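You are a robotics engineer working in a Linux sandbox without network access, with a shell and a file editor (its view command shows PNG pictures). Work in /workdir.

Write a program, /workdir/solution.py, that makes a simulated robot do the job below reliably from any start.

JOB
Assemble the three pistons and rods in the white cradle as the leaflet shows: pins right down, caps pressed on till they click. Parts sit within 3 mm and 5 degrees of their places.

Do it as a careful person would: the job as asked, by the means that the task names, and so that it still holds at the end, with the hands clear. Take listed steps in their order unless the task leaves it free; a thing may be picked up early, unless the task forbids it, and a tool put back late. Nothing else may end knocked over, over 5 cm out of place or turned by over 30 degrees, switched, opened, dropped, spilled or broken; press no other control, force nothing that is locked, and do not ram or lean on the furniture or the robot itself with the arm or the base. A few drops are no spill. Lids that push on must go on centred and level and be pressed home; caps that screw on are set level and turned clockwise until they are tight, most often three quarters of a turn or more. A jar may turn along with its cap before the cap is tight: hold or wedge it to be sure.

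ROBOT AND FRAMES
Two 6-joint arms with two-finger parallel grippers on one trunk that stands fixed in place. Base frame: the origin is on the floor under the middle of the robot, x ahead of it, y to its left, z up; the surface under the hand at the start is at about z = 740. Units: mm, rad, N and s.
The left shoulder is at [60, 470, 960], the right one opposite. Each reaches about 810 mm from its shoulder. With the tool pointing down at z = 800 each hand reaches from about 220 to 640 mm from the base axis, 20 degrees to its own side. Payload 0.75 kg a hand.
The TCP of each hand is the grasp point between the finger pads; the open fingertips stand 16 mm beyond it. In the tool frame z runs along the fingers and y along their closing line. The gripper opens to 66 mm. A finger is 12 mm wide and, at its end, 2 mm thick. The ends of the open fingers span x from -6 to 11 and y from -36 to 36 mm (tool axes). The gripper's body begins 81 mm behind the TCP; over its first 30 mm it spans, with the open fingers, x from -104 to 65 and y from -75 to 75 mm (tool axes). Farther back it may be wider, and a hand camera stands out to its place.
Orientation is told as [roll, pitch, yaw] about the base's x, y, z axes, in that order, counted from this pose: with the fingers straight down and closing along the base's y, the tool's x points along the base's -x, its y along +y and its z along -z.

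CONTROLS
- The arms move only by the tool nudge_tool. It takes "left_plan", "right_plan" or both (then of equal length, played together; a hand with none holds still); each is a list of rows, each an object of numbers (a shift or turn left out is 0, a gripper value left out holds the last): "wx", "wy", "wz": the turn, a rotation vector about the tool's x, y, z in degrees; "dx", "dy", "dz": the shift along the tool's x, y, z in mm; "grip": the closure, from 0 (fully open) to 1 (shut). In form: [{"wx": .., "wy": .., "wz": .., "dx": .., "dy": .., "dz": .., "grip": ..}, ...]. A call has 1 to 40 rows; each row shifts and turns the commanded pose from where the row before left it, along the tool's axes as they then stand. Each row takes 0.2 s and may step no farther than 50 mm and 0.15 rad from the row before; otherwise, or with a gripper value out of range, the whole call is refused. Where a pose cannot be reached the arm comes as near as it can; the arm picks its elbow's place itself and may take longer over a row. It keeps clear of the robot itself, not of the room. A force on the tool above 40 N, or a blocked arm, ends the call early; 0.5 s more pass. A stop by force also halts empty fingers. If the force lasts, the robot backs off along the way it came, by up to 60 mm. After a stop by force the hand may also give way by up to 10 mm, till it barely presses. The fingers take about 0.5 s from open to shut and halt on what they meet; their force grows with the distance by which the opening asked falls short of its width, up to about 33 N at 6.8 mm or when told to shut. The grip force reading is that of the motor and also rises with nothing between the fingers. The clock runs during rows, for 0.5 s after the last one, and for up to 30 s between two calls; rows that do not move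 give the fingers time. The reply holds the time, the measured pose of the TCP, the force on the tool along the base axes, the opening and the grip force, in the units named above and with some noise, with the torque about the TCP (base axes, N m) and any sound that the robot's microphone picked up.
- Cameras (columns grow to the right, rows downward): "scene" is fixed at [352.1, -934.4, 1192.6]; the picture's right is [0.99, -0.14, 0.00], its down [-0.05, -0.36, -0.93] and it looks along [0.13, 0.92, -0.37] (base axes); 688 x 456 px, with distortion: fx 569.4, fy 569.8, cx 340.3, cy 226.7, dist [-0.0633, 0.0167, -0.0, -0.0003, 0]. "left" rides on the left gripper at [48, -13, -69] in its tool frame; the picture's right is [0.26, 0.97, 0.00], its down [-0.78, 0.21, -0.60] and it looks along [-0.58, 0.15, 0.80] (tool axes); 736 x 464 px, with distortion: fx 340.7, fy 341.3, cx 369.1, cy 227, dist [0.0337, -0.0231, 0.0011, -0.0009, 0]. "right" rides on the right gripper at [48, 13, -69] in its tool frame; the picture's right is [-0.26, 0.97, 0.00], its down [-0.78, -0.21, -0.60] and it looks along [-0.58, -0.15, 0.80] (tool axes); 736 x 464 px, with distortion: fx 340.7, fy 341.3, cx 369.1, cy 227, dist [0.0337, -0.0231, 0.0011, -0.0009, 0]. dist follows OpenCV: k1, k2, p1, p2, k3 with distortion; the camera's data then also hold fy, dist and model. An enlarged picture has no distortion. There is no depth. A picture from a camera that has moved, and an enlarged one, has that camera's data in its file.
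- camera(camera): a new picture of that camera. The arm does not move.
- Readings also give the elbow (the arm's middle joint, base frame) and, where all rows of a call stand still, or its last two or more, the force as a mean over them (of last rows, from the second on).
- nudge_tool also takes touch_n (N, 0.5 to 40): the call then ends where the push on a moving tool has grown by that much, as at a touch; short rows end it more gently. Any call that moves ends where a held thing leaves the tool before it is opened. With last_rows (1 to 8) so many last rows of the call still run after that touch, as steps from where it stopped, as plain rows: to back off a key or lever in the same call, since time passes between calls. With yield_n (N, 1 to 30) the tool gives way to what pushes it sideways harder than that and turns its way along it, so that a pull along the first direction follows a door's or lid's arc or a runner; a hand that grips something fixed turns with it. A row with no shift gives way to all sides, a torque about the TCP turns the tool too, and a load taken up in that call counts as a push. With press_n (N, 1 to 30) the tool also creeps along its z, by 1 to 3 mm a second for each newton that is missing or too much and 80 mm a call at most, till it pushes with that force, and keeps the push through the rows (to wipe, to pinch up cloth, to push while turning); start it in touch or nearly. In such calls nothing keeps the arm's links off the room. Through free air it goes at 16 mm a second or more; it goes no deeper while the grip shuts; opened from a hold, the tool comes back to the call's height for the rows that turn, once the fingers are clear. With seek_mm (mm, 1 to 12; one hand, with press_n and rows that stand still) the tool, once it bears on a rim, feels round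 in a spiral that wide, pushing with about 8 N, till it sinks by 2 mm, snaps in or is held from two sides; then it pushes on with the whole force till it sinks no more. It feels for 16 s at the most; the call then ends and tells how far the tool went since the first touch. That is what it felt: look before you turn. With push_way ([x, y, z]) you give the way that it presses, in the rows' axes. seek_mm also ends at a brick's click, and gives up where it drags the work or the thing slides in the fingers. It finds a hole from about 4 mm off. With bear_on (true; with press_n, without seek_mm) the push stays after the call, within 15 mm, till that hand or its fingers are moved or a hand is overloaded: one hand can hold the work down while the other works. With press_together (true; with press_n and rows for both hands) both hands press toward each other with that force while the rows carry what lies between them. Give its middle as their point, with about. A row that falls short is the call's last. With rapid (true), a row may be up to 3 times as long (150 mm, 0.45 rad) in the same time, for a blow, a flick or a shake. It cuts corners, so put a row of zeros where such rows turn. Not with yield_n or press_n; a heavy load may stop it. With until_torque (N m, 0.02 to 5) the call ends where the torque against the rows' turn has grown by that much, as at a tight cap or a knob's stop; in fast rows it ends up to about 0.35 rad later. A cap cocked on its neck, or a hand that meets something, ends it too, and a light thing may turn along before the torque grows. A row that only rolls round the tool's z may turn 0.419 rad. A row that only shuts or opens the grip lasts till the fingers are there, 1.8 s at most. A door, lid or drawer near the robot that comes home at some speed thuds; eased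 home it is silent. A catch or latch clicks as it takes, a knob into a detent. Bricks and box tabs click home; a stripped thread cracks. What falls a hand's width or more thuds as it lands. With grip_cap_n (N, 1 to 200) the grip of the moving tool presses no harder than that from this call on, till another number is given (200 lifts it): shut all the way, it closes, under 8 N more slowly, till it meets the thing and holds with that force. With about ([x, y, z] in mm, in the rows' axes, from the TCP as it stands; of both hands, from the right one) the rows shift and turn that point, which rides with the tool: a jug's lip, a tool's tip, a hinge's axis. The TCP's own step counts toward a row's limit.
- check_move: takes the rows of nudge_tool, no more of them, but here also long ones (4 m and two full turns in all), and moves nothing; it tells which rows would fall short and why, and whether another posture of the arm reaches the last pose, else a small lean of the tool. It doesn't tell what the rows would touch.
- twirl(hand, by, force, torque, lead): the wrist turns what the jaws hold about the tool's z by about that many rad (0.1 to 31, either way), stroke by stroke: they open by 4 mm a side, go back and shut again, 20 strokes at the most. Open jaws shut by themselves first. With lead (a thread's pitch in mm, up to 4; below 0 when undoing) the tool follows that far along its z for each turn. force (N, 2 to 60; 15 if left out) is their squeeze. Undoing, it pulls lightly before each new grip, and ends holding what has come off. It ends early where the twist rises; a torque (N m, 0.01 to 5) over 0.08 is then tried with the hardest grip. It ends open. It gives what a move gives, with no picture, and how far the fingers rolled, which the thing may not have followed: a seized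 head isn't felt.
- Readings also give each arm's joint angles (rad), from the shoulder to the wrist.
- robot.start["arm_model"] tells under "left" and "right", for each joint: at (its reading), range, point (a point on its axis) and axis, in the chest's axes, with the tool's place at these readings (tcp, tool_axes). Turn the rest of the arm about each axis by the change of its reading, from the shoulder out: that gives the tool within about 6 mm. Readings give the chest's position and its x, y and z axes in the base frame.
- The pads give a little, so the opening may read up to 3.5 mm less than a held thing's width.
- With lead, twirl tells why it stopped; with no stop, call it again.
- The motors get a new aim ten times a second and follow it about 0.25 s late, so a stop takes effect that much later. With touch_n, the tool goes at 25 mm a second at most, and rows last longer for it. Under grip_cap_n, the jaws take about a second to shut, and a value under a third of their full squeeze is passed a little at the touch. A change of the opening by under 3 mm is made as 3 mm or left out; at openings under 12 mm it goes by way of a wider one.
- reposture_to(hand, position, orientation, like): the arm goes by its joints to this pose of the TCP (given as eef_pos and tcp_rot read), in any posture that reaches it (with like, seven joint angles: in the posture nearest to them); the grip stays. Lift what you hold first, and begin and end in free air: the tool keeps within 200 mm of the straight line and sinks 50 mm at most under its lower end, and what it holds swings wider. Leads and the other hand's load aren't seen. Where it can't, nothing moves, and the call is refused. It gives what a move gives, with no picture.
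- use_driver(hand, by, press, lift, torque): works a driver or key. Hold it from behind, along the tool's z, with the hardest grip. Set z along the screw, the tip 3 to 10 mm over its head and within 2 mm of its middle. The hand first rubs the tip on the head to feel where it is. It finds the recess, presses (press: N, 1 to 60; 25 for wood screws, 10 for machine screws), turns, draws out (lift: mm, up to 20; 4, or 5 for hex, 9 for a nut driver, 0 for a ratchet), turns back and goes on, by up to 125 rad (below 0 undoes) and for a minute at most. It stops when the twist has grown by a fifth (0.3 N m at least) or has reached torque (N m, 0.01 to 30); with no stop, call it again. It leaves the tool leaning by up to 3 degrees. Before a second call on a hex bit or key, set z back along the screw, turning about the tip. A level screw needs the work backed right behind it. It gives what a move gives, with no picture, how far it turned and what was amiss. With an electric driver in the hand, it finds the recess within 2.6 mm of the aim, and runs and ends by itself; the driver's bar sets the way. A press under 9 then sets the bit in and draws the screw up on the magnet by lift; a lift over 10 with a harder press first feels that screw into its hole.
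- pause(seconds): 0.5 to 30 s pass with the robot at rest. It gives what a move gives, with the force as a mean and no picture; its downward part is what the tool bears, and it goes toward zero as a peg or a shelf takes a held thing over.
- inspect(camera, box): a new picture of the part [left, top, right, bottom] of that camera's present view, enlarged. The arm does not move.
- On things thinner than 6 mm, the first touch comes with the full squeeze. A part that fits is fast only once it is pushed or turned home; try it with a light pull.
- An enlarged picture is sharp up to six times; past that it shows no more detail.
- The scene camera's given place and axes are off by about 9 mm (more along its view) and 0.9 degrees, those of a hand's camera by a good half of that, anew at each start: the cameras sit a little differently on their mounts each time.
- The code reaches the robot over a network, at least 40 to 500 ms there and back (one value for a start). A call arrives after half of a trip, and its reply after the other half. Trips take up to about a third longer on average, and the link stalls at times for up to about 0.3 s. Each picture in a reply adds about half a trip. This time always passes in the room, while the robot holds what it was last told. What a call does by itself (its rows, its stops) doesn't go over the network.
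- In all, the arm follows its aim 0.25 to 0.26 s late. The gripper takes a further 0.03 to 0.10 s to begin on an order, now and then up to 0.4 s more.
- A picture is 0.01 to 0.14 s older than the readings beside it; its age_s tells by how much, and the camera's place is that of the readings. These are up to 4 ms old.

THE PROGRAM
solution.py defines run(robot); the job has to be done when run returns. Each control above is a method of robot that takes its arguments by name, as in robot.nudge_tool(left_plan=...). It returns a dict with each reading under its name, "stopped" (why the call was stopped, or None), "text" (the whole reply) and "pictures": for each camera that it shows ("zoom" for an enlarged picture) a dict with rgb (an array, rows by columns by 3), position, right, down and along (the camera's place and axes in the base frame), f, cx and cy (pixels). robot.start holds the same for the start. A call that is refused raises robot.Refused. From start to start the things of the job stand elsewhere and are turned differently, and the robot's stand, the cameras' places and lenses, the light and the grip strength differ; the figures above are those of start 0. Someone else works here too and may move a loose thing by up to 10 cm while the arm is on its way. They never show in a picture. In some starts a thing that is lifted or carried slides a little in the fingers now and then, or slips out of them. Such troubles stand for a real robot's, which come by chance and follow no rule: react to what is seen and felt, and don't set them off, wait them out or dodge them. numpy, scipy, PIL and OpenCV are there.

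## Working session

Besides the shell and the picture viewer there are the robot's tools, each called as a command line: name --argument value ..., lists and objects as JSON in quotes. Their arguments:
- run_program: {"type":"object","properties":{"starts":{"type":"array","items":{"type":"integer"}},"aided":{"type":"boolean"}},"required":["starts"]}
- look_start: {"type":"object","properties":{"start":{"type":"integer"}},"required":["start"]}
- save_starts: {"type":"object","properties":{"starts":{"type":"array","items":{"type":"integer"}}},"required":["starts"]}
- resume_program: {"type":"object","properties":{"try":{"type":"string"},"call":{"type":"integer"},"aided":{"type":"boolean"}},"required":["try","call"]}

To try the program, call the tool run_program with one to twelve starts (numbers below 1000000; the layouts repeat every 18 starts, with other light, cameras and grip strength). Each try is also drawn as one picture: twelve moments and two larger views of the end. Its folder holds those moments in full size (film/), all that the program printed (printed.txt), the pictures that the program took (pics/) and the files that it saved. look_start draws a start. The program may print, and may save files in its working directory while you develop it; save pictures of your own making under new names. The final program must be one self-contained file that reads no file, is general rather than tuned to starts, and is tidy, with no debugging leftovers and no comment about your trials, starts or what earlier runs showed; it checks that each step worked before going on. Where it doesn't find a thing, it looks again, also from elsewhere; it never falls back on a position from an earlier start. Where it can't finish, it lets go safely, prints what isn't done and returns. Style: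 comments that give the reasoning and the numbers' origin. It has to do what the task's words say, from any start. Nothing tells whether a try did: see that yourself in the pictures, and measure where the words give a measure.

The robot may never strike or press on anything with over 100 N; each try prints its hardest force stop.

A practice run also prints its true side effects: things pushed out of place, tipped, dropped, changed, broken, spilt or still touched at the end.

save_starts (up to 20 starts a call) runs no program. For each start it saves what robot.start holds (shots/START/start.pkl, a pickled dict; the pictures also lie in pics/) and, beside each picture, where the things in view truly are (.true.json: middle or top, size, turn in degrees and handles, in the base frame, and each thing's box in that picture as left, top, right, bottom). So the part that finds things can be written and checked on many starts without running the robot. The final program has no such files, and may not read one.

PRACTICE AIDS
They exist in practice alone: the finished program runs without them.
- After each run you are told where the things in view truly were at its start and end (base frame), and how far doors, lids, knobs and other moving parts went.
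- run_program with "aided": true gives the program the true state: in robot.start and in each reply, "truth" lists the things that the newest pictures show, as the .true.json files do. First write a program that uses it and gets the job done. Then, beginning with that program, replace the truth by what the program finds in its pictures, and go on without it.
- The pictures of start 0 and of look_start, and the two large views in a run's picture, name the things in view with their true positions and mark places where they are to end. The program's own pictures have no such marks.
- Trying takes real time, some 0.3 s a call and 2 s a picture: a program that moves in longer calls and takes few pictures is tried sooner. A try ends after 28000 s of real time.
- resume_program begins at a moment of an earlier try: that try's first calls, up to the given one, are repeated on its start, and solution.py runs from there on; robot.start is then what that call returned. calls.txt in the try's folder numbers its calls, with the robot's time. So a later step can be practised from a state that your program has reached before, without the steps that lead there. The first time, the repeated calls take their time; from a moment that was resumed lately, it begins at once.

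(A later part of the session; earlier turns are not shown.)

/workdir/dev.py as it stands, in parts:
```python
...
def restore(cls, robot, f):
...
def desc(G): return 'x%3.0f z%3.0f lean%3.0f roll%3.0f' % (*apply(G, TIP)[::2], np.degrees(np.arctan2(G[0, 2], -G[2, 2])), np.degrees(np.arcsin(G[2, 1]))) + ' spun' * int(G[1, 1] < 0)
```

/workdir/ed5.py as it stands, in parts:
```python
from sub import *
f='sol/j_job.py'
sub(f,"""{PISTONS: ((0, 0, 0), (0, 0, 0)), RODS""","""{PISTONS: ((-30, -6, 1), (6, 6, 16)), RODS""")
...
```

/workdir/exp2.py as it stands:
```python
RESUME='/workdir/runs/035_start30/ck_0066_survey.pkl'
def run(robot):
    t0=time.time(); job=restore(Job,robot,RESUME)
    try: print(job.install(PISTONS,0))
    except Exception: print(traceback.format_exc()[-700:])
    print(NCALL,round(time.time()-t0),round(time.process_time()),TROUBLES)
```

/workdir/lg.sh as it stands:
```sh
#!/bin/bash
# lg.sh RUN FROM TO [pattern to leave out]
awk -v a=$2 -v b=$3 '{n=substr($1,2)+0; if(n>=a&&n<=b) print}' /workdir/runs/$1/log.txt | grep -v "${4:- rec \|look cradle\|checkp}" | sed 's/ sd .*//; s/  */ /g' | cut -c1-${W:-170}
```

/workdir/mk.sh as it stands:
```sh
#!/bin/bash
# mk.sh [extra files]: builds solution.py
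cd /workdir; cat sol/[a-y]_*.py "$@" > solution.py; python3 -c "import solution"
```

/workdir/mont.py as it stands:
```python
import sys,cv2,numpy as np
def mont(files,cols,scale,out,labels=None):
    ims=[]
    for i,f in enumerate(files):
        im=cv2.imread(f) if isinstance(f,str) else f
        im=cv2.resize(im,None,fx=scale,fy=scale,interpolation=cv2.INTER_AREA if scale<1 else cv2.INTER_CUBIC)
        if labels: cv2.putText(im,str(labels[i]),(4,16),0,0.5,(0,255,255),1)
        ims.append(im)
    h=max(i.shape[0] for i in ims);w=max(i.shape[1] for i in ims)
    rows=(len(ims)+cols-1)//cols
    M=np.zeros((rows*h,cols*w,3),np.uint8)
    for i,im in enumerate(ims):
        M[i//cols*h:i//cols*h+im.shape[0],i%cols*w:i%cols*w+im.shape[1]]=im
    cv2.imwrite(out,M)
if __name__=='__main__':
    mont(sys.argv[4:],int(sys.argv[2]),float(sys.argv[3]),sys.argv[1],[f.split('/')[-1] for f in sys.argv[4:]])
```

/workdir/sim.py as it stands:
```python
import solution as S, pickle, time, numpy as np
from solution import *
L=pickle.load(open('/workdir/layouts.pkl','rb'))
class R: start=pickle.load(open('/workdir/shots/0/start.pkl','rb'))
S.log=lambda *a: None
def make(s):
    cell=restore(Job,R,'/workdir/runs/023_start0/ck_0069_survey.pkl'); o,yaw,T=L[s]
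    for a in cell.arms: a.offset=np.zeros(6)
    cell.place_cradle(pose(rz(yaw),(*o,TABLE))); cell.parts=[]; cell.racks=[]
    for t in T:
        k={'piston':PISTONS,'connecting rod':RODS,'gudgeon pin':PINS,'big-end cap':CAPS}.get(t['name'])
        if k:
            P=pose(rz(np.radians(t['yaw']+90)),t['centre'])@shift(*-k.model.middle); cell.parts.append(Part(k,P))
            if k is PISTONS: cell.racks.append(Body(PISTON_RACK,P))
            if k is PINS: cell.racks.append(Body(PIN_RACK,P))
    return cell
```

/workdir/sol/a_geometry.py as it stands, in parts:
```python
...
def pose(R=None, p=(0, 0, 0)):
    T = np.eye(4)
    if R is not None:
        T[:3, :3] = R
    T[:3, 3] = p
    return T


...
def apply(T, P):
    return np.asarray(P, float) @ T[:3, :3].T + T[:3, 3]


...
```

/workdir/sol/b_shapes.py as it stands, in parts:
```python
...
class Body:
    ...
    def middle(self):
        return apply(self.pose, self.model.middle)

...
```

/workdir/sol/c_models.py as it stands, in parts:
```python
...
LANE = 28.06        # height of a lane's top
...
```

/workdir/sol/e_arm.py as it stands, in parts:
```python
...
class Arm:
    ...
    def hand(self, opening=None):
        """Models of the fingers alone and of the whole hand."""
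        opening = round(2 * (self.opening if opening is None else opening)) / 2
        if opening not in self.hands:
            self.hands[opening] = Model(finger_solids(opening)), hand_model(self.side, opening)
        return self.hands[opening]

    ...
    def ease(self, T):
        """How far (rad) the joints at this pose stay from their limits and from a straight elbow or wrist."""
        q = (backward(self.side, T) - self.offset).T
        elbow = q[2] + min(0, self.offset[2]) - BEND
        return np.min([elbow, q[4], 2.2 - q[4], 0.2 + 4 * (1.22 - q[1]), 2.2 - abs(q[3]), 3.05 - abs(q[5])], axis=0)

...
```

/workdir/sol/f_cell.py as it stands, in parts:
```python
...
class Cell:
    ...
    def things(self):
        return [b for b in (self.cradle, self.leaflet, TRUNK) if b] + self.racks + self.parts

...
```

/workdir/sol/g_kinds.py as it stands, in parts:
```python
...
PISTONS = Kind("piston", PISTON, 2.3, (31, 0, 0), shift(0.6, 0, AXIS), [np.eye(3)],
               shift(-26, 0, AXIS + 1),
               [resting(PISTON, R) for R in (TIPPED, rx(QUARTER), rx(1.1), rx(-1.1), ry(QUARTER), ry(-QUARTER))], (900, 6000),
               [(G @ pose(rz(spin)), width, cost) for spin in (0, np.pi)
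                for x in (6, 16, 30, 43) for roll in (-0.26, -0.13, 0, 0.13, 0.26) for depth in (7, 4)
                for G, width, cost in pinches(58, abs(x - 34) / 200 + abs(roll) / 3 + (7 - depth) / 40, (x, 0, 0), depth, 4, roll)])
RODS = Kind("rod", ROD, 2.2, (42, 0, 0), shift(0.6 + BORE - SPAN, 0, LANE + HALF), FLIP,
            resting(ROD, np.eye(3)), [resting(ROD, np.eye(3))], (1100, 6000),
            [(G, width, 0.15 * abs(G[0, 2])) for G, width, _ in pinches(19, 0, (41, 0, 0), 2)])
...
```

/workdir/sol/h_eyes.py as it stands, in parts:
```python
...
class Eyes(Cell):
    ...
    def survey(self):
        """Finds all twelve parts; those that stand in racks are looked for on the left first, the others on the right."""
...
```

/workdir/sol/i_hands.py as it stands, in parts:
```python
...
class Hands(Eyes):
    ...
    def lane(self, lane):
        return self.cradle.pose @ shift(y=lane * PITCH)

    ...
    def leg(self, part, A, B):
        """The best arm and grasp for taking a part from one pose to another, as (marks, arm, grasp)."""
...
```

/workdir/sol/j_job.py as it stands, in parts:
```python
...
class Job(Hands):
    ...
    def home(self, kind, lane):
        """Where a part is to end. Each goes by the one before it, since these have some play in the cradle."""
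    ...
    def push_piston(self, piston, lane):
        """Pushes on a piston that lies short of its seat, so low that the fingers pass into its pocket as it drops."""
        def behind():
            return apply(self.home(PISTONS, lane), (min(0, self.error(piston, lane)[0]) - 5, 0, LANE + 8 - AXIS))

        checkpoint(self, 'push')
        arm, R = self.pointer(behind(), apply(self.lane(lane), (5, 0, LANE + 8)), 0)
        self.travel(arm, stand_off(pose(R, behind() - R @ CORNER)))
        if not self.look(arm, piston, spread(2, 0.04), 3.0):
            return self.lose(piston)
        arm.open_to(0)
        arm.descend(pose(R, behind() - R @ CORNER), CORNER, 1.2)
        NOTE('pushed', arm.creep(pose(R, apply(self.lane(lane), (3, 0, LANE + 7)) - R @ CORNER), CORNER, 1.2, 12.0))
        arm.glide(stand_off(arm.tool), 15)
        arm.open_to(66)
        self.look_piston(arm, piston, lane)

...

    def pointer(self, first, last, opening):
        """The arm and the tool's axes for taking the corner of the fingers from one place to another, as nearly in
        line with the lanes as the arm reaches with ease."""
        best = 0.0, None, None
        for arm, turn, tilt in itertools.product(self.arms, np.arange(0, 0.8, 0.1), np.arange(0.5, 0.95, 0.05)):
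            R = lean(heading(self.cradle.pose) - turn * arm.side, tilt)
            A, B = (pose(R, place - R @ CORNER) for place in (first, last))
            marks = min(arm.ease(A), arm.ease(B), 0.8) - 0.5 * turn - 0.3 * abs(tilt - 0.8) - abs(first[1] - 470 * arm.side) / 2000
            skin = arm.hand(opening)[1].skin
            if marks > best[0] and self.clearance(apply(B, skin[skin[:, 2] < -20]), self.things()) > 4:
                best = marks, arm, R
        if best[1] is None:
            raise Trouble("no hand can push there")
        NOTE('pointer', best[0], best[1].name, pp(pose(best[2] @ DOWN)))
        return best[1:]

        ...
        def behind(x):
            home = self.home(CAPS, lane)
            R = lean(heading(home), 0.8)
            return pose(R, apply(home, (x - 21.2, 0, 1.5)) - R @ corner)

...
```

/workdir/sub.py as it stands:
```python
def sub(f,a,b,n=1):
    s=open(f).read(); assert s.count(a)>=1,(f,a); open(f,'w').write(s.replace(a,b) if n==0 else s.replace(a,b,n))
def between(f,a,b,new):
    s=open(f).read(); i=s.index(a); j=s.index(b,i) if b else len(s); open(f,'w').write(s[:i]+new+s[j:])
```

```bash
cd /workdir && cat > t31.py <<'EOF'
from sim import *
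import glob
for f in sorted(glob.glob('runs/035_*/ck_*survey.pkl')):
    cell=restore(Job,R,f)
    ps=sorted([p for p in cell.parts if p.kind is PISTONS],key=lambda p:abs(p.middle[1]))
    rs=sorted([p for p in cell.parts if p.kind is RODS],key=lambda p:abs(p.middle[1]))
    if len(ps)<3 or len(rs)<3: continue
    for p,l in zip(ps,(0,1,-1)): p.pose=cell.home(PISTONS,l); p.lane=l
    for p,l in zip(rs,(1,-1)): p.pose=cell.home(RODS,l); p.lane=l
    m,arm,g=cell.leg(rs[2],cell.home(RODS,0),cell.home(RODS,0))
    s=int(f.split('start')[1].split('/')[0])
    print(s,s%18,cell.cradle.pose[:3,3].round(),np.round(L[s%18][0]),[(a.offset[:3]*1000).round() for a in cell.arms],round(m,2),arm and arm.name,g and desc(g[0]))
EOF
python3 t31.py; grep -h "plan rod 0" -A12 runs/035_*/log.txt | grep "plan rod\| hold " | cut -c1-100
```

```text
11 11 [620. -40. 740.] [617. -43.] [array([-10.,   2.,  -2.]), array([-14.,  -3.,  -1.])] 0.93 right x 42 z  2 lean145 roll  0
21 3 [605. -24. 740.] [601. -15.] [array([ 1., -1.,  2.]), array([0., 3., 4.])] 0.97 right x 42 z  2 lean150 roll  0
22 4 [617. -12. 741.] [619. -14.] [array([-22.,   1.,  -5.]), array([ 30.,  10., -12.])] 0.92 right x 42 z  2 lean145 roll  0
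23 5 [597. -30. 742.] [602. -26.] [array([-9., -1., -6.]), array([-3., -0.,  1.])] 0.98 right x 42 z  2 lean150 roll  0
25 7 [603. -10. 742.] [600.  -2.] [array([-18.,  -6.,   0.]), array([-32.,  -4.,  -8.])] 0.92 right x 42 z  2 lean145 roll  0
27 9 [600.  12. 740.] [600.  15.] [array([25.,  8., -8.]), array([5., 1., 8.])] 0.82 right x 42 z  2 lean140 roll  0
28 10 [608.  18. 741.] [609.  15.] [array([-34.,  -5.,   0.]), array([-14.,  -7.,   8.])] 0.69 right x 43 z  1 lean130 roll  0
30 12 [614.  13. 742.] [610.  20.] [array([-15., -14.,  13.]), array([-35.,  -5.,   1.])] 0.5 right x 43 z -1 lean 55 roll  0
31 13 [622. -30. 740.] [612. -22.] [array([-6., -2., -2.]), array([ -5.,   9., -10.])] 0.92 right x 42 z  2 lean145 roll  0
33 15 [601. -15. 740.] [598. -16.] [array([ 7.,  7., -7.]), array([10.,  4., -9.])] 0.93 right x 42 z  2 lean145 roll  0
35 17 [606. -46. 741.] [600. -39.] [array([-19.,   3., -11.]), array([-12.,  -4.,   6.])] 0.98 right x 42 z  2 lean150 roll  0
[344] plan rod 0 0.62 right x 42 z -2 lean 20 roll  0 [-137.2   -0.    36.4] [0. 0. 0.]
[353] hold [40.5  1.5 14.1] [179.6  19.6 179.7]
[355] hold [40.6  1.4 13.9] [179.1  19.3 179.4]
[366] plan rod 0 0.77 right x 42 z  2 lean150 roll  0 [-81.9   1.5  36.4] [0. 0. 0.]
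[305] plan rod 0 0.76 right x 42 z -2 lean 30 roll  0 [-82.7   1.6  36.4] [0. 0. 0.]
[303] plan rod 0 0.61 right x 42 z -2 lean 20 roll  0 [-137.2   -0.    36.4] [0. 0. 0.]
[312] hold [40.8 -0.2 16.1] [179.6  19.4 179.9]
[314] hold [40.9 -0.3 16. ] [179.7  19.2 179.9]
[327] plan rod 0 0.87 right x 42 z  2 lean145 roll  0 [-83.2   1.1  36.4] [0. 0. 0.]
[338] hold [31.7 -0.4 -9.2] [-3.5 34.7 -2.6]
[363] plan rod 0 0.7 right x 42 z -2 lean 25 roll  0 [-81.3   0.1  36.4] [0. 0. 0.]
[372] hold [39.6 -0.1 13.8] [179.6  24.1 179.6]
[374] hold [39.7 -0.2 13.7] [179.8  23.8 179.5]
[317] plan rod 0 0.56 right x 42 z -2 lean 25 roll  0 [-137.2    0.    36.4] [0. 0. 0.]
[327] hold [37.4 -0.1 16.5] [179.9  24.7 179.9]
[329] hold [37.7 -0.3 16.2] [179.7  24.7 179.7]
[341] plan rod 0 0.83 right x 42 z  2 lean140 roll  0 [-83.2   0.1  36.4] [0. 0. 0.]
[354] hold [ 32.6  -0.2 -10.1] [-0.6 38.9 -0.3]
[321] plan rod 0 0.62 right x 42 z -2 lean 20 roll  0 [-137.2    0.    36.4] [0. 0. 0.]
[331] hold [41.4 -0.3 14.4] [179.5  19.7 179.9]
[333] hold [41.1 -0.3 14.7] [179.4  19.6 180. ]
[342] plan rod 0 0.93 right x 42 z  2 lean145 roll  0 [-81.2   1.5  36.4] [0. 0. 0.]
[353] hold [32.1 -0.5 -8.8] [-3.2 34.8 -2.3]
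```

resume_program --try "035_start30" --call 66

```text
start 30: the program ran to its end; ended at 168 s after 51 calls; force stops 0; side effects: none; picture: runs/036_start30/film.png
truly, at the start (base frame, mm): piston middle [585.0, 408.0, 779.0], turned -85.0 degrees; connecting rod middle [662.0, -161.0, 748.0], turned -82.0 degrees; gudgeon pin middle [457.0, 334.0, 763.0], turned -85.0 degrees; piston middle [592.0, 318.0, 779.0], turned -85.0 degrees; connecting rod middle [684.0, -266.0, 748.0], turned -108.0 degrees; gudgeon pin middle [461.0, 287.0, 763.0], turned -85.0 degrees; piston middle [600.0, 228.0, 779.0], turned -85.0 degrees; connecting rod middle [645.0, -391.0, 748.0], turned -105.0 degrees; gudgeon pin middle [465.0, 239.0, 763.0], turned -85.0 degrees; big-end cap middle [553.0, -199.0, 748.0], turned -68.0 degrees; big-end cap middle [474.0, -304.0, 748.0], turned -76.0 degrees; big-end cap middle [523.0, -299.0, 748.0], turned -91.0 degrees
truly, at the end (base frame, mm): piston middle [585.0, 408.0, 779.0], turned -85.0 degrees; connecting rod middle [662.0, -161.0, 748.0], turned -82.0 degrees; gudgeon pin middle [457.0, 334.0, 763.0], turned -85.0 degrees; piston middle [592.0, 318.0, 779.0], turned -85.0 degrees; connecting rod middle [684.0, -266.0, 748.0], turned -108.0 degrees; gudgeon pin middle [461.0, 287.0, 763.0], turned -85.0 degrees; piston middle [619.0, 18.0, 790.0], turned -84.0 degrees; connecting rod middle [645.0, -391.0, 748.0], turned -105.0 degrees; gudgeon pin middle [465.0, 239.0, 763.0], turned -85.0 degrees; big-end cap middle [553.0, -199.0, 748.0], turned -68.0 degrees; big-end cap middle [474.0, -304.0, 748.0], turned -76.0 degrees; big-end cap middle [523.0, -299.0, 748.0], turned -91.0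 degrees; leaflet middle [866.0, 125.0, 873.0], turned -84.0 degrees
False
[117] 67 3 ['117 no hand can push there', '117 no hand can push there', '117 no hand can push there', '117 no hand can push there', '117 no hand can push there', '117 no hand can push there', '117 no hand can push there', '117 no hand can push there', '117 no hand can push there', '117 no hand can push there']
```

```bash
cd /workdir && W=190 ./lg.sh 036_start30 66 117 " rec \|look cradle\|checkp\|TROUBLE" | head -40; python3 - <<'EOF'
from sub import *
f='sol/j_job.py'
sub(f,"best = 0.0, None, None\n        for arm, turn","best = -np.inf, None, None\n        for arm, turn")
sub(f,"""            marks = min(arm.ease(A), arm.ease(B), 0.8) - 0.5 * turn - 0.3 * abs(tilt - 0.8) - abs(first[1] - 470 * arm.side) / 2000
            skin = arm.hand(opening)[1].skin
            if marks > best[0] and""","""            ease, skin = min(arm.ease(A), arm.ease(B), 0.7), arm.hand(opening)[1].skin
            marks = ease - 0.5 * turn - 0.3 * abs(tilt - 0.8) + first[1] * arm.side / 2000
            if ease > 0.22 and marks > best[0] and""")
sub('exp2.py','035_start30/ck_0066_survey','036_start30/ck_0117_push')
EOF
./mk.sh dev.py exp2.py; tail -3 runs/036_start30/calls.txt | cut -c1-100; python3 - <<'EOF'
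from sim import *
S.log=print
cell=restore(Job,R,'/workdir/runs/036_start30/ck_0117_push.pkl')
cell.pointer(apply(cell.lane(0),(-25,0,LANE+8)),apply(cell.lane(0),(5,0,LANE+8)),0)
EOF
```

```text
[66] sits piston 0 [-22.92 210.95 0.05 -0.03 -0.32 0.12]
[66] plan piston 0 0.29 left x 41 z -3 lean 24 roll 0 spun [-157.2 0. 47.3] [ 0. -14.7 0. ]
[68] look piston share 0.82 shown 1023 [578.5 222.3 779.3] [-0.1 -0.7 4.5] moved [ 2.11 0.4 -0.26 -0.04 -0.33 0.16]
[70] creep [ 0.94 1.12 -2.62] 0 [ 2.55 0.71 -3.58] -4 [ 0.28 -0.08 0.94] [ -6. -11. -14. -2. -8. -5.]
[71] creep [ 1.46 1.32 -2.35] 0 [ 0.39 0.4 -1.51] -4 [-0. -0.06 0.66] [ -6. -12. -12. -2. -10. -5.]
[72] creep [ 0. 0. -1.05] 0 [ 0.29 0.4 -1.41] -4 [-0.09 -0.11 -0.29] [ -6. -11. -11. -3. -12. -4.]
[73] creep [ 0. 0. -0.99] 0 [-0.48 1.21 -0.18] -3 [-1.15 0.23 -0.05] [ -6. -13. -9. -4. -9. -3.]
[74] creep [-0. 0.58 -0. ] 0 [-0.59 1.29 -0.29] -4 [-1.29 0.83 -0.16] [ -7. -12. -10. -1. -7. -7.]
[75] creep [-0. 0.59 -0. ] 0 [-1.02 1.11 -0.53] -3 [-1.58 1.06 -0.4 ] [ -7. -12. -10. -3. -6. -5.]
[75] at grasp [-1.02 1.11 -0.53] [ 1.08 1.15 -0.09 -0.2 -0.06 -0.27]
[76] shut 57.3 [ 1.27 0.96 -0.01 -0.2 -0. -0.27]
[78] look piston share 0.77 shown 849 [579.2 221.4 816.1] [ 0.3 -0.4 4.4] moved [ 0.09 0.16 1.08 0.79 -0.02 -0.12]
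[78] hold [31.4 0. 9. ] [179.1 -24. 0.5]
[81] look piston share 0.80 shown 1710 [458.3 -1. 815.7] [ -1.2 -15.2 4.1] moved [-0.06 0.11 -0.73 -0.82 -0.42 -0.21]
[81] hold [31.2 -0.4 8.4] [179.8 -23.6 0.3]
[83] creep [ 0. 0. -2.92] 0 [ 2.19 -0. -9.22] 3 [-0.14 -0.38 -0.94] [ -2. -14. -8. -17. -7. 11.]
[84] creep [ 0. 0. -2.91] 0 [ 2.37 0.8 -7.96] 8 [-0.71 0.2 -2.59] [ -3. -10. -10. -19. -4. 16.]
[85] creep [-0. 1.4 -2.8] 0 [ 1.64 0.97 -5.07] 7 [-1.26 1.08 -2.5 ] [ -4. -12. -9. -17. -3. 12.]
[86] creep [-0. 1.45 -2.81] 0 [ 0.19 0.97 -3.31] 7 [-2.03 1.31 -3.56] [ -5. -10. -8. -16. -1. 9.]
[87] creep [-0. 0. -3.04] 0 [-0.42 0.65 -2.41] 7 [-2.08 0.62 -5.69] [ -4. -7. -7. -16. -4. 14.]
[87] lowered [ 0.8 -0.55 1.53 -0.74 -0.05 -0.23]
[92] look piston share 0.81 shown 2013 [455.1 0.3 789. ] [ -0.2 -15.1 3.5] moved [-2.25 -1.06 0.56 -0.36 -0.41 -0.65]
[92] sits piston 0 [-160.11 -1.49 8.47 -0.46 -15.14 -0.78]
[92] plan piston 0 0.4 left x 15 z 2 lean 41 roll 15 spun [-21.4 0. 47.9] [0. 0. 0.]
[95] look piston share 0.77 shown 2341 [457.6 0.6 789.3] [ 0.5 -15.2 3.7] moved [0.45 0.11 1.04 0.65 0.16 0.13]
[97] creep [ 1.82 1.4 -1.93] 0 [ 3.46 -1.54 -3.51] 2 [ 0.09 0.14 -0.46] [ -5. -7. -19. -2. 5. -10.]
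[98] creep [ 1.66 1.35 -2.12] 0 [ 1.35 -0.87 -1.85] 3 [ 0.17 -0.07 -0.93] [ -4. -5. -22. -3. 8. -10.]
[99] creep [ 0.97 0.56 -1.29] 0 [-0.28 0.08 -0.59] 4 [-0.45 -0.52 -0.96] [ -3. -6. -19. -2. 9. -10.]
[99] at grasp [-0.28 0.08 -0.59] [ 0.79 0.17 -0.13 -0.23 -0.64 -0.18]
[100] shut 57.1 [ 1.73 0.46 0.55 0.19 -0.45 0.07]
[102] look piston share 0.88 shown 1044 [457.9 -1.2 829.1] [ 1.3 -15.1 3.9] moved [ 0.55 0.65 1.04 1.08 -0.29 0.14]
[102] hold [ 2.9 2.7 10.8] [159.6 -37.9 12.8]
[105] look piston share 0.84 shown 2134 [593.9 16.3 807.8] [0.9 0.4 4.5] moved [-0.05 0.89 -0.72 0.07 0.05 0.04]
[105] hold [ 2.7 2.9 11. ] [159.5 -37.9 12.8]
[107] creep [ 1.36 -0.99 -2.49] 0 [-0.42 -2.64 -5.39] 4 [-0.93 -0.3 -0.75] [ 8. -17. -17. -10. -1. 6.]
[108] creep [ 0. -1.19 -2.99] 0 [ 0.31 -2.35 -1.86] 4 [-0.63 -0.77 -0.21] [ 9. -21. -10. -15. -8. 14.]
[109] creep [ 1.33 -0.99 -1.3 ] 0 [-0.9 0.43 -1.77] 2 [-2.14 -0.68 -1.43] [ 8. -25. 1. -14. -10. 11.]
[110] creep [-0. -0. -1.24] 0 [-1.33 0.96 -1.85] 2 [-2.82 -0.63 -2.74] [ 8. -24. 3. -15. -9. 11.]
[111] creep [-0. -0. -1.29] 0 [-1.33 0.96 -1.85] 2 [-2.82 -0.63 -4.04] [ 8. -22. 2. -16. -11. 13.]
[112] creep [-0. -0. -1.29] 0 [-1.34 0.95 -1.86] 3 [-2.82 -0.64 -5.34] [ 8. -20. 2. -15. -13. 15.]
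115 167.3 s nudge_tool
116 167.6 s inspect
117 167.9 s inspectTraceback (most recent call last):
  File "<stdin>", line 4, in <module>
  File "/workdir/solution.py", line 1571, in pointer
    raise Trouble("no hand can push there")
solution.Trouble: no hand can push there
```

```bash
cd /workdir && python3 - <<'EOF'
from sub import *
f='sol/j_job.py'
sub(f,"def pointer(self, first, last, opening):","def pointer(self, part, first, last, opening):")
sub(f,"self.pointer(behind(),","self.pointer(piston, behind(),")
sub(f,"best = -np.inf, None, None\n        for arm, turn","best, bodies = (-np.inf, None, None), [b for b in self.things() if b is not part]\n        for arm, turn")
sub(f,"< -20]), self.things()) > 4","< -20]), bodies) > 4")
EOF
./mk.sh dev.py exp2.py;  python3 - <<'EOF'
from sim import *
S.log=print
cell=restore(Job,R,'/workdir/runs/036_start30/ck_0117_push.pkl')
p=min(cell.parts,key=lambda p:abs(p.middle[1]))
cell.pointer(p,apply(cell.lane(0),(-25,0,LANE+8)),apply(cell.lane(0),(5,0,LANE+8)),0)
EOF
```

```text
pointer 0.29372321958480735 left [0. 0. 0.] [ -0.  -48.7 -18.5]
```

resume_program --try "036_start30" --call 117

```text
start 30: the program ran to its end; ended at 673 s after 281 calls; force stops 0; side effects: none; picture: runs/037_start30/film.png
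truly, at the start (base frame, mm): piston middle [585.0, 408.0, 779.0], turned -85.0 degrees; connecting rod middle [662.0, -161.0, 748.0], turned -82.0 degrees; gudgeon pin middle [457.0, 334.0, 763.0], turned -85.0 degrees; piston middle [592.0, 318.0, 779.0], turned -85.0 degrees; connecting rod middle [684.0, -266.0, 748.0], turned -108.0 degrees; gudgeon pin middle [461.0, 287.0, 763.0], turned -85.0 degrees; piston middle [600.0, 228.0, 779.0], turned -85.0 degrees; connecting rod middle [645.0, -391.0, 748.0], turned -105.0 degrees; gudgeon pin middle [465.0, 239.0, 763.0], turned -85.0 degrees; big-end cap middle [553.0, -199.0, 748.0], turned -68.0 degrees; big-end cap middle [474.0, -304.0, 748.0], turned -76.0 degrees; big-end cap middle [523.0, -299.0, 748.0], turned -91.0 degrees
truly, at the end (base frame, mm): piston middle [585.0, 408.0, 779.0], turned -85.0 degrees; connecting rod middle [662.0, -161.0, 748.0], turned -82.0 degrees; gudgeon pin middle [457.0, 334.0, 763.0], turned -85.0 degrees; piston middle [595.0, -24.0, 796.0], turned -94.0 degrees; connecting rod middle [684.0, -266.0, 748.0], turned -108.0 degrees; piston middle [640.0, 21.0, 779.0], turned -85.0 degrees; connecting rod middle [645.0, -391.0, 748.0], turned -105.0 degrees; gudgeon pin middle [465.0, 239.0, 763.0], turned -85.0 degrees; big-end cap middle [553.0, -199.0, 748.0], turned -68.0 degrees; big-end cap middle [474.0, -304.0, 748.0], turned -76.0 degrees; big-end cap middle [523.0, -299.0, 748.0], turned -91.0 degrees; leaflet middle [866.0, 125.0, 873.0], turned -84.0 degrees
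True
[398] 433 45 ['211 no hand can take the piston where it lies', '251 the left arm was stopped: out of reach']
```

```bash
cd /workdir && W=190 ./lg.sh $(ls runs | tail -1) 117 217 " rec \|look cradle\|checkp" | head -60
```

```text
[117] sits piston 0 [-18.77 -2.09 10.09 0.5 1.74 0.99]
[117] pointer 0.29502348889832164 left [0. 0. 0.] [ -0. -48.7 -18.5]
[120] look piston share 0.71 shown 1946 [598.4 10.6 791.4] [0.6 1.9 5.8] moved [ 0.25 -0.14 1.08 -0.28 0.34 0.37]
[123] creep [ 1.73 1.29 -2.09] 0 [ 3.86 -0.31 -2.86] -3 [-0.01 0.49 0.59] [ -7. -17. -8. -8. -4. -1.]
[124] creep [ 1.83 1.87 -1.64] 0 [ 1.89 -0.18 -2.15] -2 [ 0.4 1.01 -0.34] [ -8. -13. -15. -0. -1. -9.]
[125] creep [ 0.99 0.89 -1.5 ] 0 [ 0.84 0.65 -1.98] -1 [ 0.06 1.69 -1.68] [ -9. -11. -16. 2. -2. -11.]
[126] creep [ 0. 0. -1.39] 0 [ 0.53 0.87 -1.9 ] -1 [-0.31 1.6 -2.99] [ -9. -10. -13. -4. -4. -5.]
[127] creep [-0. 0. -1.33] 0 [ 0.21 1.28 -2.04] 0 [-0.83 1.65 -4.46] [ -9. -8. -13. -5. -2. -3.]
[128] creep [-0. 0.72 -1.43] 0 [-0.52 1.68 -2.04] 0 [-1.62 2.1 -5.89] [-10. -8. -7. -8. -8. 3.]
[129] creep [-0. 0.53 -1.43] 0 [-0.73 1.92 -2.09] 3 [-1.94 2.63 -7.37] [-10. -5. -8. -13. -7. 10.]
[130] creep [-0. 0.53 -1.47] 0 [-1.16 2.1 -2.31] 6 [-2.36 2.97 -9.05] [-11. -3. -9. -6. -6. 7.]
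[131] creep [ 1.65 2.48 -0. ] 0 [22.87 5.66 -3.01] 6 [-0.75 2.27 0.26] [-14. -4. -9. -4. -4. -2.]
[132] creep [ 0. 3.52 -0. ] 0 [22.35 5.89 -2.98] 8 [-1.28 5.57 0.29] [-19. -5. -8. -1. -4. -7.]
[133] creep [-0. 3.7 -0. ] 0 [21.23 5.65 -3.16] 11 [-1.86 8.28 0.1 ] [-23. -6. -4. -5. -7. -2.]
[134] creep [-0. 3.63 -0. ] 0 [19.48 5.11 -3.1 ] 16 [-2.65 10.26 0.16] [-26. -7. -3. -5. -4. -2.]
[135] creep [ 0. 3.47 -0. ] 0 [13.02 -1.38 -3.23] 10 [-2.3 4.58 0.04] [-17. -8. -2. -7. -3. 2.]
[136] creep [ 4.42 0. -1.94] 0 [ 9.17 0.22 -3.17] 8 [-1.67 2.86 -1.84] [-15. -0. -13. 2. 1. -9.]
[137] creep [ 2.56 1.57 -2.33] 0 [ 6.45 2.14 -3.52] 10 [-2.37 3.74 -4.52] [-16. 4. -14. 3. 1. -9.]
[138] creep [ 0. 2.78 -2.98] 0 [ 5.93 2.45 -3.44] 11 [-2.96 6.35 -7.43] [-21. 8. -12. 0. -5. -5.]
[139] creep [ 0. 3. -2.97] 0 [ 4.13 3.71 -3.28] 14 [ -5.1 8.9 -10.24] [-25. 7. -5. -0. -6. -5.]
[140] creep [-0. 3.85 -3.02] 0 [ 2.65 4.67 -3.43] 18 [ -6.81 12.31 -13.4 ] [-30. 10. -1. -0. -7. -5.]
[140] pushed [ 2.65 4.67 -3.43]
[144] look piston share 0.27 shown 1681 [615.3 14. 779.3] [-0.5 1. 3.8] moved [ 0.1 0.54 -0.56 -0.54 1.07 -0.46]
[144] look piston share 0.36 shown 1975 [597.6 9.5 791.1] [0.5 3.3 4.3] moved [-17.82 -2.57 11.28 0.37 3.35 0.01]
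[144] look piston share 0.33 shown 1711 [621.4 14.5 787.2] [ 0.3 16.3 4.7] moved [ 6.26 0.63 7.3 0.13 16.37 0.33]
[144] look piston share 0.29 shown 1852 [613. 8.4 790.5] [ -0.6 2.3 -20.2] moved [ -2.57 -4.82 10.67 -0.17 2.41 -24.5 ]
[144] look piston share 0.39 shown 1343 [613.7 8.2 789.5] [-16.8 7. -19.3] moved [ -1.87 -5.03 9.62 -15.25 10.36 -22.33]
[144] look piston share 0.47 shown 1965 [616. 11.5 794.1] [-11.2 11. 2.1] moved [ 0.64 -1.91 14.2 -11.08 11.22 -1.12]
[144] look piston share 0.52 shown 1740 [618.9 10.6 795.8] [-2.7 12.2 2.4] moved [ 3.48 -3.04 15.9 -2.55 12.34 -1.67]
[144] look piston share 0.70 shown 1879 [622. 9.7 799. ] [ 7.5 18.9 4.2] moved [ 6.51 -4.22 19.1 7.38 19. -1.34]
[144] look piston share 0.33 shown 1833 [613.8 7.3 783.7] [ 13.6 -1.2 -19.3] moved [ -1.9 -5.99 3.79 13.07 -3.91 -23.4 ]
[144] sits piston 0 [ 6.51 -4.22 19.1 7.38 19. -1.34]
[211] TROUBLE no hand can take the piston where it lies
[211] sits piston 0 [-23.14 301.51 -1.23 -0.06 0.01 -0.05]
[211] plan piston 0 0.28 left x 41 z -3 lean 24 roll 0 spun [-157.2 -0. 47.3] [ 0. -14.7 0. ]
[214] look piston share 0.81 shown 1025 [571.1 311.8 779.4] [-0.1 -0.6 4.4] moved [ 1.44 -0.45 0.44 -0.07 -0.44 0.18]
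[216] creep [ 2.61 1.32 -0. ] 0 [ 4.53 0.1 -1.65] 0 [-0.1 -0.55 0.12] [ -7. -8. -18. 3. -4. -8.]
[217] creep [ 2.69 0.86 -1.26] 0 [ 2.22 0.32 -0.45] 1 [ 0.34 -0.26 0.06] [ -6. -6. -23. -2. 1. -4.]
```

```bash
cd /workdir && W=190 ./lg.sh 037_start30 217 400 " rec \|look cradle\|checkp\|creep" | cut -c1-150 | head -70; ls runs/037_start30 | grep "^o0" | tr '\n' ' ' | cut -c1-1500
```

```text
[218] at grasp [-0.11 0.55 -0.87] [ 0.63 0.58 -0.82 0.13 -0.75 0.16]
[219] shut 57.3 [ 0.96 0.1 -0.46 0.13 -0.72 0.42]
[221] look piston share 0.81 shown 847 [569.8 312.9 814.6] [-0.2 -0.6 4.2] moved [ 0.63 0.3 0.42 -0.36 -0.76 0.2 ]
[221] hold [30.5 -0.5 9.6] [-179.6 -23.2 -0.4]
[224] look piston share 0.80 shown 1706 [457.1 2.9 809.6] [ 0.2 -14.9 4. ] moved [-0.08 -0.46 -0. -0.33 -0.29 -0.09]
[224] hold [30.4 -0.5 9.2] [-179.6 -23. -0.3]
[231] lowered [ 1.08 -0.84 0.88 0.07 -0.24 0.34]
[235] look piston share 0.79 shown 2026 [457.8 0.4 788.5] [ -0.5 -15.4 4.5] moved [-0.5 -0.92 -0.55 -0.48 -0.43 0.21]
[235] sits piston 0 [-158.29 -1.49 8.68 -0.77 -15.16 0.07]
[235] plan piston 0 0.41 left x 15 z 2 lean 41 roll 15 spun [-21.4 0. 47.9] [0. 0. 0.]
[238] look piston share 0.77 shown 2329 [459.3 0.5 789.4] [ 0.4 -15.4 4.7] moved [ 0.28 -0.08 0.94 0.91 0.24 0.23]
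[242] at grasp [ 0.72 -0.16 -0.24] [-0.05 -0.12 -0.78 -0.02 -0.48 0.06]
[243] shut 56.9 [ 0.42 0.69 -0.44 -0.34 -0.3 0.38]
[245] look piston share 0.86 shown 1040 [460.1 0.6 827.2] [ 1. -15.5 4.5] moved [-0.03 0.72 1.21 0.92 -0.52 -0.06]
[245] hold [ 1.9 2.6 10.5] [159.8 -37.7 12.9]
[248] look piston share 0.32 shown 2130 [581.5 -1.8 820.1] [-0.3 -1. 3.9] moved [ 0.19 0.75 0.24 -0.14 -0.66 1.03]
[248] look piston share 0.85 shown 1692 [582.6 -2.6 815.4] [ -0.1 -16.8 8.6] moved [ 1.2 -0.14 -4.49 0.94 -16.45 5.64]
[248] hold [ 6. 3.7 13.8] [161.9 -21.5 6.2]
[250] TEXT ['left hand out of reach, approached as far as the arm can: row 1 (row 1: joint 2 at its end (1 is at the shoulder); short by 4.0 mm and 0.
[251] TROUBLE the left arm was stopped: out of reach
[256] lowered [ 0.57 -2.38 2.13 -0.37 -0.51 -0.56]
[260] look piston share 0.87 shown 1915 [459.1 -2.6 789.4] [ 1.1 -14.6 9.3] moved [-0.72 -1.58 -2.06 2.26 0.82 5.23]
[260] sits piston 0 [-157.91 -3.97 9.64 1.27 -14.4 4.89]
[260] plan piston 0 0.4 left x 15 z 2 lean 41 roll 15 spun [-21.4 0. 47.9] [0. 0. 0.]
[263] look piston share 0.87 shown 2189 [459.6 -2.2 790. ] [ 1.2 -14.9 9.7] moved [-0.01 -0.16 0.87 0.33 -0.22 0.35]
[268] at grasp [ 0.61 0.38 -0.32] [-0.03 0.35 -0.71 -0.05 -0.53 0.09]
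[269] shut 57.1 [ 0.24 -0.23 0.8 0.04 -0.2 0.33]
[271] look piston share 0.87 shown 1057 [460.4 -1.2 825.2] [ 1.3 -15.1 8.9] moved [ 1.52 0.7 0.36 -0.16 -0.41 -0.66]
[271] hold [ 1. 2.1 10.4] [161.2 -38. 12.6]
[274] look piston share 0.34 shown 2127 [580.7 -1.6 819.4] [ 0.1 -0.5 4.4] moved [-0.75 0.47 -0.2 0.16 -0.09 1.57]
[274] look piston share 0.84 shown 1715 [581.8 -2.4 814. ] [ 0.3 -17.1 8.3] moved [ 0.25 -0.47 -5.65 1.12 -16.65 5.49]
[274] hold [ 5.1 3.7 13.6] [163.2 -21.4 6.1]
[277] lowered [-29. -8.95 5.67 -0.82 0.16 -1.34]
[282] look piston share 0.39 shown 1012 [594.5 12.9 790.1] [ 0.4 -1.8 5.6] moved [-0.51 0.21 -0.22 0.1 -1.52 1.03]
[282] look piston share 0.41 shown 780 [603.2 9.8 798.1] [12.8 12.2 -3.5] moved [ 8. -3.49 7.75 13.27 11.44 -9.4 ]
[282] look piston share 0.37 shown 884 [599.5 10.4 802.5] [ 7.5 22.1 -6.2] moved [ 4.37 -2.63 12.18 9.09 21.57 -12.09]
[282] look piston share 0.45 shown 812 [604.5 11.8 801.3] [ 1.7 22.9 -11. ] moved [ 9.42 -1.6 10.93 4.38 22.72 -15.72]
[282] look piston share 0.44 shown 761 [603.2 10. 802. ] [-12.8 18.5 -7.7] moved [ 8.03 -3.3 11.72 -10.97 19.87 -10.11]
[282] look piston share 0.48 shown 745 [603.4 9.8 802.5] [-3.2 21.5 5.7] moved [ 8.24 -3.54 12.18 -3.74 21.7 1.68]
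[282] look piston share 0.33 shown 819 [601.7 7. 797.6] [11.3 8.8 5.6] moved [ 6.26 -6.21 7.34 10.87 9.1 0.1 ]
[352] sits piston 0 [-57.59 -6.6 6.75 0.61 -14.62 4.15]
[352] plan piston 0 0.4 left x 15 z 2 lean 41 roll 15 spun [-21.4 0. 47.9] [0. 0. 0.]
[357] look piston share 0.54 shown 2080 [558. 3.3 788.5] [ -0. -14.9 8.4] moved [-1.3 0.87 1.16 -0.36 -0.13 -0.24]
[357] look piston share 0.86 shown 1978 [560.1 4.7 791.3] [ 1.1 -15.2 8.7] moved [ 1.66 1.94 3.25 0.88 -0.45 0.08]
[361] at grasp [ 0.09 -0.23 -0.77] [ 0.74 -0.07 -0.54 -0.08 -0.43 -0.02]
[362] shut 56.9 [ 0.71 0.66 0.03 -0.15 -0.48 -0.21]
[364] look piston share 0.84 shown 1069 [561.5 3.7 825.7] [ 0.9 -14.9 8.2] moved [ 1.15 0.42 -0.14 0.09 -0.14 -0.59]
[364] hold [ 1.2 2.7 11.8] [160.8 -38.3 12.8]
[367] look piston share 0.87 shown 1748 [596.2 9.7 825.4] [-0.1 -5.3 5.9] moved [-0.76 0.15 -0.95 0.48 -4.36 1.12]
[367] hold [ 2.2 3. 12.5] [161.4 -33.7 11.3]
[370] lowered [-3.64 -8.29 23.85 -1.44 -1.37 -0.29]
[375] look piston share 0.21 shown 2249 [595.7 13.9 791.2] [-0.4 0.2 4.3] moved [ 1.2 1.74 -0.01 -0.66 0.36 -0.26]
[375] look piston share 0.59 shown 1530 [609.1 17.1 792.9] [3.5 5.5 3.8] moved [14.8 3.92 1.63 3.32 5.65 -0.91]
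[375] look piston share 0.59 shown 1515 [609.4 17. 792.3] [3.6 4.2 4.2] moved [15.16 3.76 1.02 3.43 4.37 -0.47]
[375] look piston share 0.39 shown 1639 [606.4 20.3 799.5] [ 2.7 21. -4.6] moved [12.37 7.32 8.17 4.15 20.9 -9.56]
[375] look piston share 0.64 shown 1455 [612.3 16.8 787.7] [4.7 0.5 4.4] moved [18.04 3.33 -3.57 4.48 0.6 -0.12]
[375] look piston share 0.40 shown 1751 [601.8 17.4 802.4] [ 2.6 19.2 2.6] moved [ 7.65 4.83 11.11 2.66 19.31 -2.35]
[375] look piston share 0.36 shown 1805 [603. 15.5 800.3] [-11.8 19.3 1.8] moved [ 8.7 2.83 9.06 -11.44 19.64 -0.7 ]
[375] sits piston 0 [-4.86 3.36 7.1 4.38 0.76 -0.1 ]
[375] pointer 0.30760821206418876 left [0. 0. 0.] [ 0. -48.7 -18.4]
[378] look piston share 0.22 shown 1870 [611.5 17.9 787.5] [5. 1.2 4.4] moved [ 0.08 0.76 -0.02 0.3 0.65 -0.02]
[378] look piston share 0.45 shown 1595 [611.9 18.6 783.9] [15.4 4.2 -6.8] moved [ 0.54 1.08 -3.69 11.13 1.63 -11.73]
[378] look piston share 0.37 shown 1302 [610.4 17.4 787.5] [27.5 6.8 -7.4] moved [ -1.11 0.35 0.02 23.42 2.76 -13.15]
[378] look piston share 0.36 shown 1573 [612.3 7.8 779.2] [16.9 -0.8 16.4] moved [ 0.13 -10.02 -7.52 12.15 0.91 12.1 ]
[378] look piston share 0.45 shown 1788 [611.7 22.9 780.9] [ 0.3 1.9 -7.6] moved [ 0.72 5.16 -6.98 -4.16 0.78 -12.1 ]
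[378] look piston share 0.49 shown 1757 [611.1 13.5 780.5] [16.3 0. 5.8] moved [-0.67 -4.15 -6.68 11.52 -0.28 1.45]
[378] look piston share 0.58 shown 1819 [613.6 13.7 781.3] [-1. 0.2 6.1] moved [ 1.87 -4.15 -5.87 -5.71 -0.25 1.67]
[394] pushed [-3.23 -1.17 -2.32]
[398] look piston share 0.64 shown 1854 [616.8 13.3 781.3] [0.1 2.6 3.6] moved [ 1.12 0.43 1.44 0.04 2.76 -0.65]
[398] look piston share 0.58 shown 1814 [613.9 12.5 781.6] [0.2 2.4 5.1] moved [-1.77 -0.15 1.72 0.1 2.58 0.85]
o0120_look_0.jpg o0120_look_1.jpg o0144_look_0.jpg o0144_look_1.jpg o0144_lookb_0.jpg o0144_lookb_1.jpg o0144_lookc_0.jpg o0144_lookc_1.jpg o0144_lookd_0.jpg o0144_lookd_1.jpg o0144_looke_0.jpg o0144_looke_1.jpg o0144_lookf_0.jpg o0144_lookf_1.jpg o0144_lookg_0.jpg o0144_lookg_1.jpg o0144_lookh_0.jpg o0144_lookh_1.jpg o0144_looki_0.jpg o0144_looki_1.jpg o0214_look_0.jpg o0221_look_0.jpg o0224_look_0.jpg o0224_look_1.jpg o0235_look_0.jpg o0235_look_1.jpg o0238_look_0.jpg o0238_look_1.jpg o0245_look_0.jpg o0248_look_0.jpg o0248_look_1.jpg o0248_lookb_0.jpg o0248_lookb_1.jpg o0260_look_0.jpg o0260_look_1.jpg o0263_look_0.jpg o0263_look_1.jpg o0271_look_0.jpg o0274_look_0.jpg o0274_look_1.jpg o0274_lookb_0.jpg o0274_lookb_1.jpg o0282_look_0.jpg o0282_look_1.jpg o0282_lookb_0.jpg o0282_lookb_1.jpg o0282_lookc_0.jpg o0282_lookc_1.jpg o0282_lookd_0.jpg o0282_lookd_1.jpg o0282_looke_0.jpg o0282_looke_1.jpg o0282_lookf_0.jpg o0282_lookf_1.jpg o0282_lookg_0.jpg o0282_lookg_1.jpg o0285_rec_piston_41_0.jpg o0285_rec_piston_43_0.jpg o0285_rec_piston_74_0.jpg o0285_rec_piston_84_0.jpg o0357_look_0.jpg o0357_look_1.jpg o0357_lookb_0.jpg o0357_lookb_1.jpg o0364_look_0.jpg o0367_look_0.jpg o0367_look_1.jpg o0375_look_0.jpg o0375_look_1.jpg o0375_lookb_0.jpg o0375_lookb_1.jpg o0375_lookc_0.jpg o0375_lookc_1.jpg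 o0375_lookd_0.jpg o0375_lookd_1.jpg o0375_looke_0.jpg o0375_looke_1.jpg o0375_lookf_0.jpg o0375_lookf_1.jpg o0375_lookg_0.jpg o0375_lookg_1.jpg o0378_look_0.jpg o0378_look_1.jpg o0378_l
```

```bash
cd /workdir && R=runs/037_start30; python3 mont.py /tmp/m.png 3 0.62 $R/o0120_look_0.jpg $R/o0144_lookh_0.jpg $R/o0144_lookh_1.jpg $(ls $R/pics/*zoom.png | sed -n '5,7p'); W=150 ./lg.sh 037_start30 145 150 "zzz" | sort -k12 -n | awk '{print}' | grep -o "^\[[0-9]*\] rec piston .*" | awk '{for(i=1;i<=NF;i++) if($i=="merit") print $(i+1), $0}' | sort -rn | head -5
```

```text
0.33 [147] rec piston [647. 11. 765.] askew 0 share 0.33 shown 531 merit 0.33 [663.8 -5.2 791.8] [ 7.2 90. -175. ]
0.32 [147] rec piston [647. 11. 765.] askew 1 share 0.40 shown 524 merit 0.32 [661.5 -5.4 790.3] [-19.4 88.8 -24.2]
0.32 [147] rec piston [647. 11. 765.] askew 0 share 0.32 shown 773 merit 0.32 [630. 20.4 768. ] [101.7 -90. 116.7]
0.32 [147] rec piston [647. 11. 765.] askew 0 share 0.32 shown 764 merit 0.32 [642. 3.5 769. ] [63. -0. 0.]
0.30 [147] rec piston [647. 11. 765.] askew 0 share 0.30 shown 1122 merit 0.30 [637.7 16.2 819.8] [34.2 90. 30.9]
```

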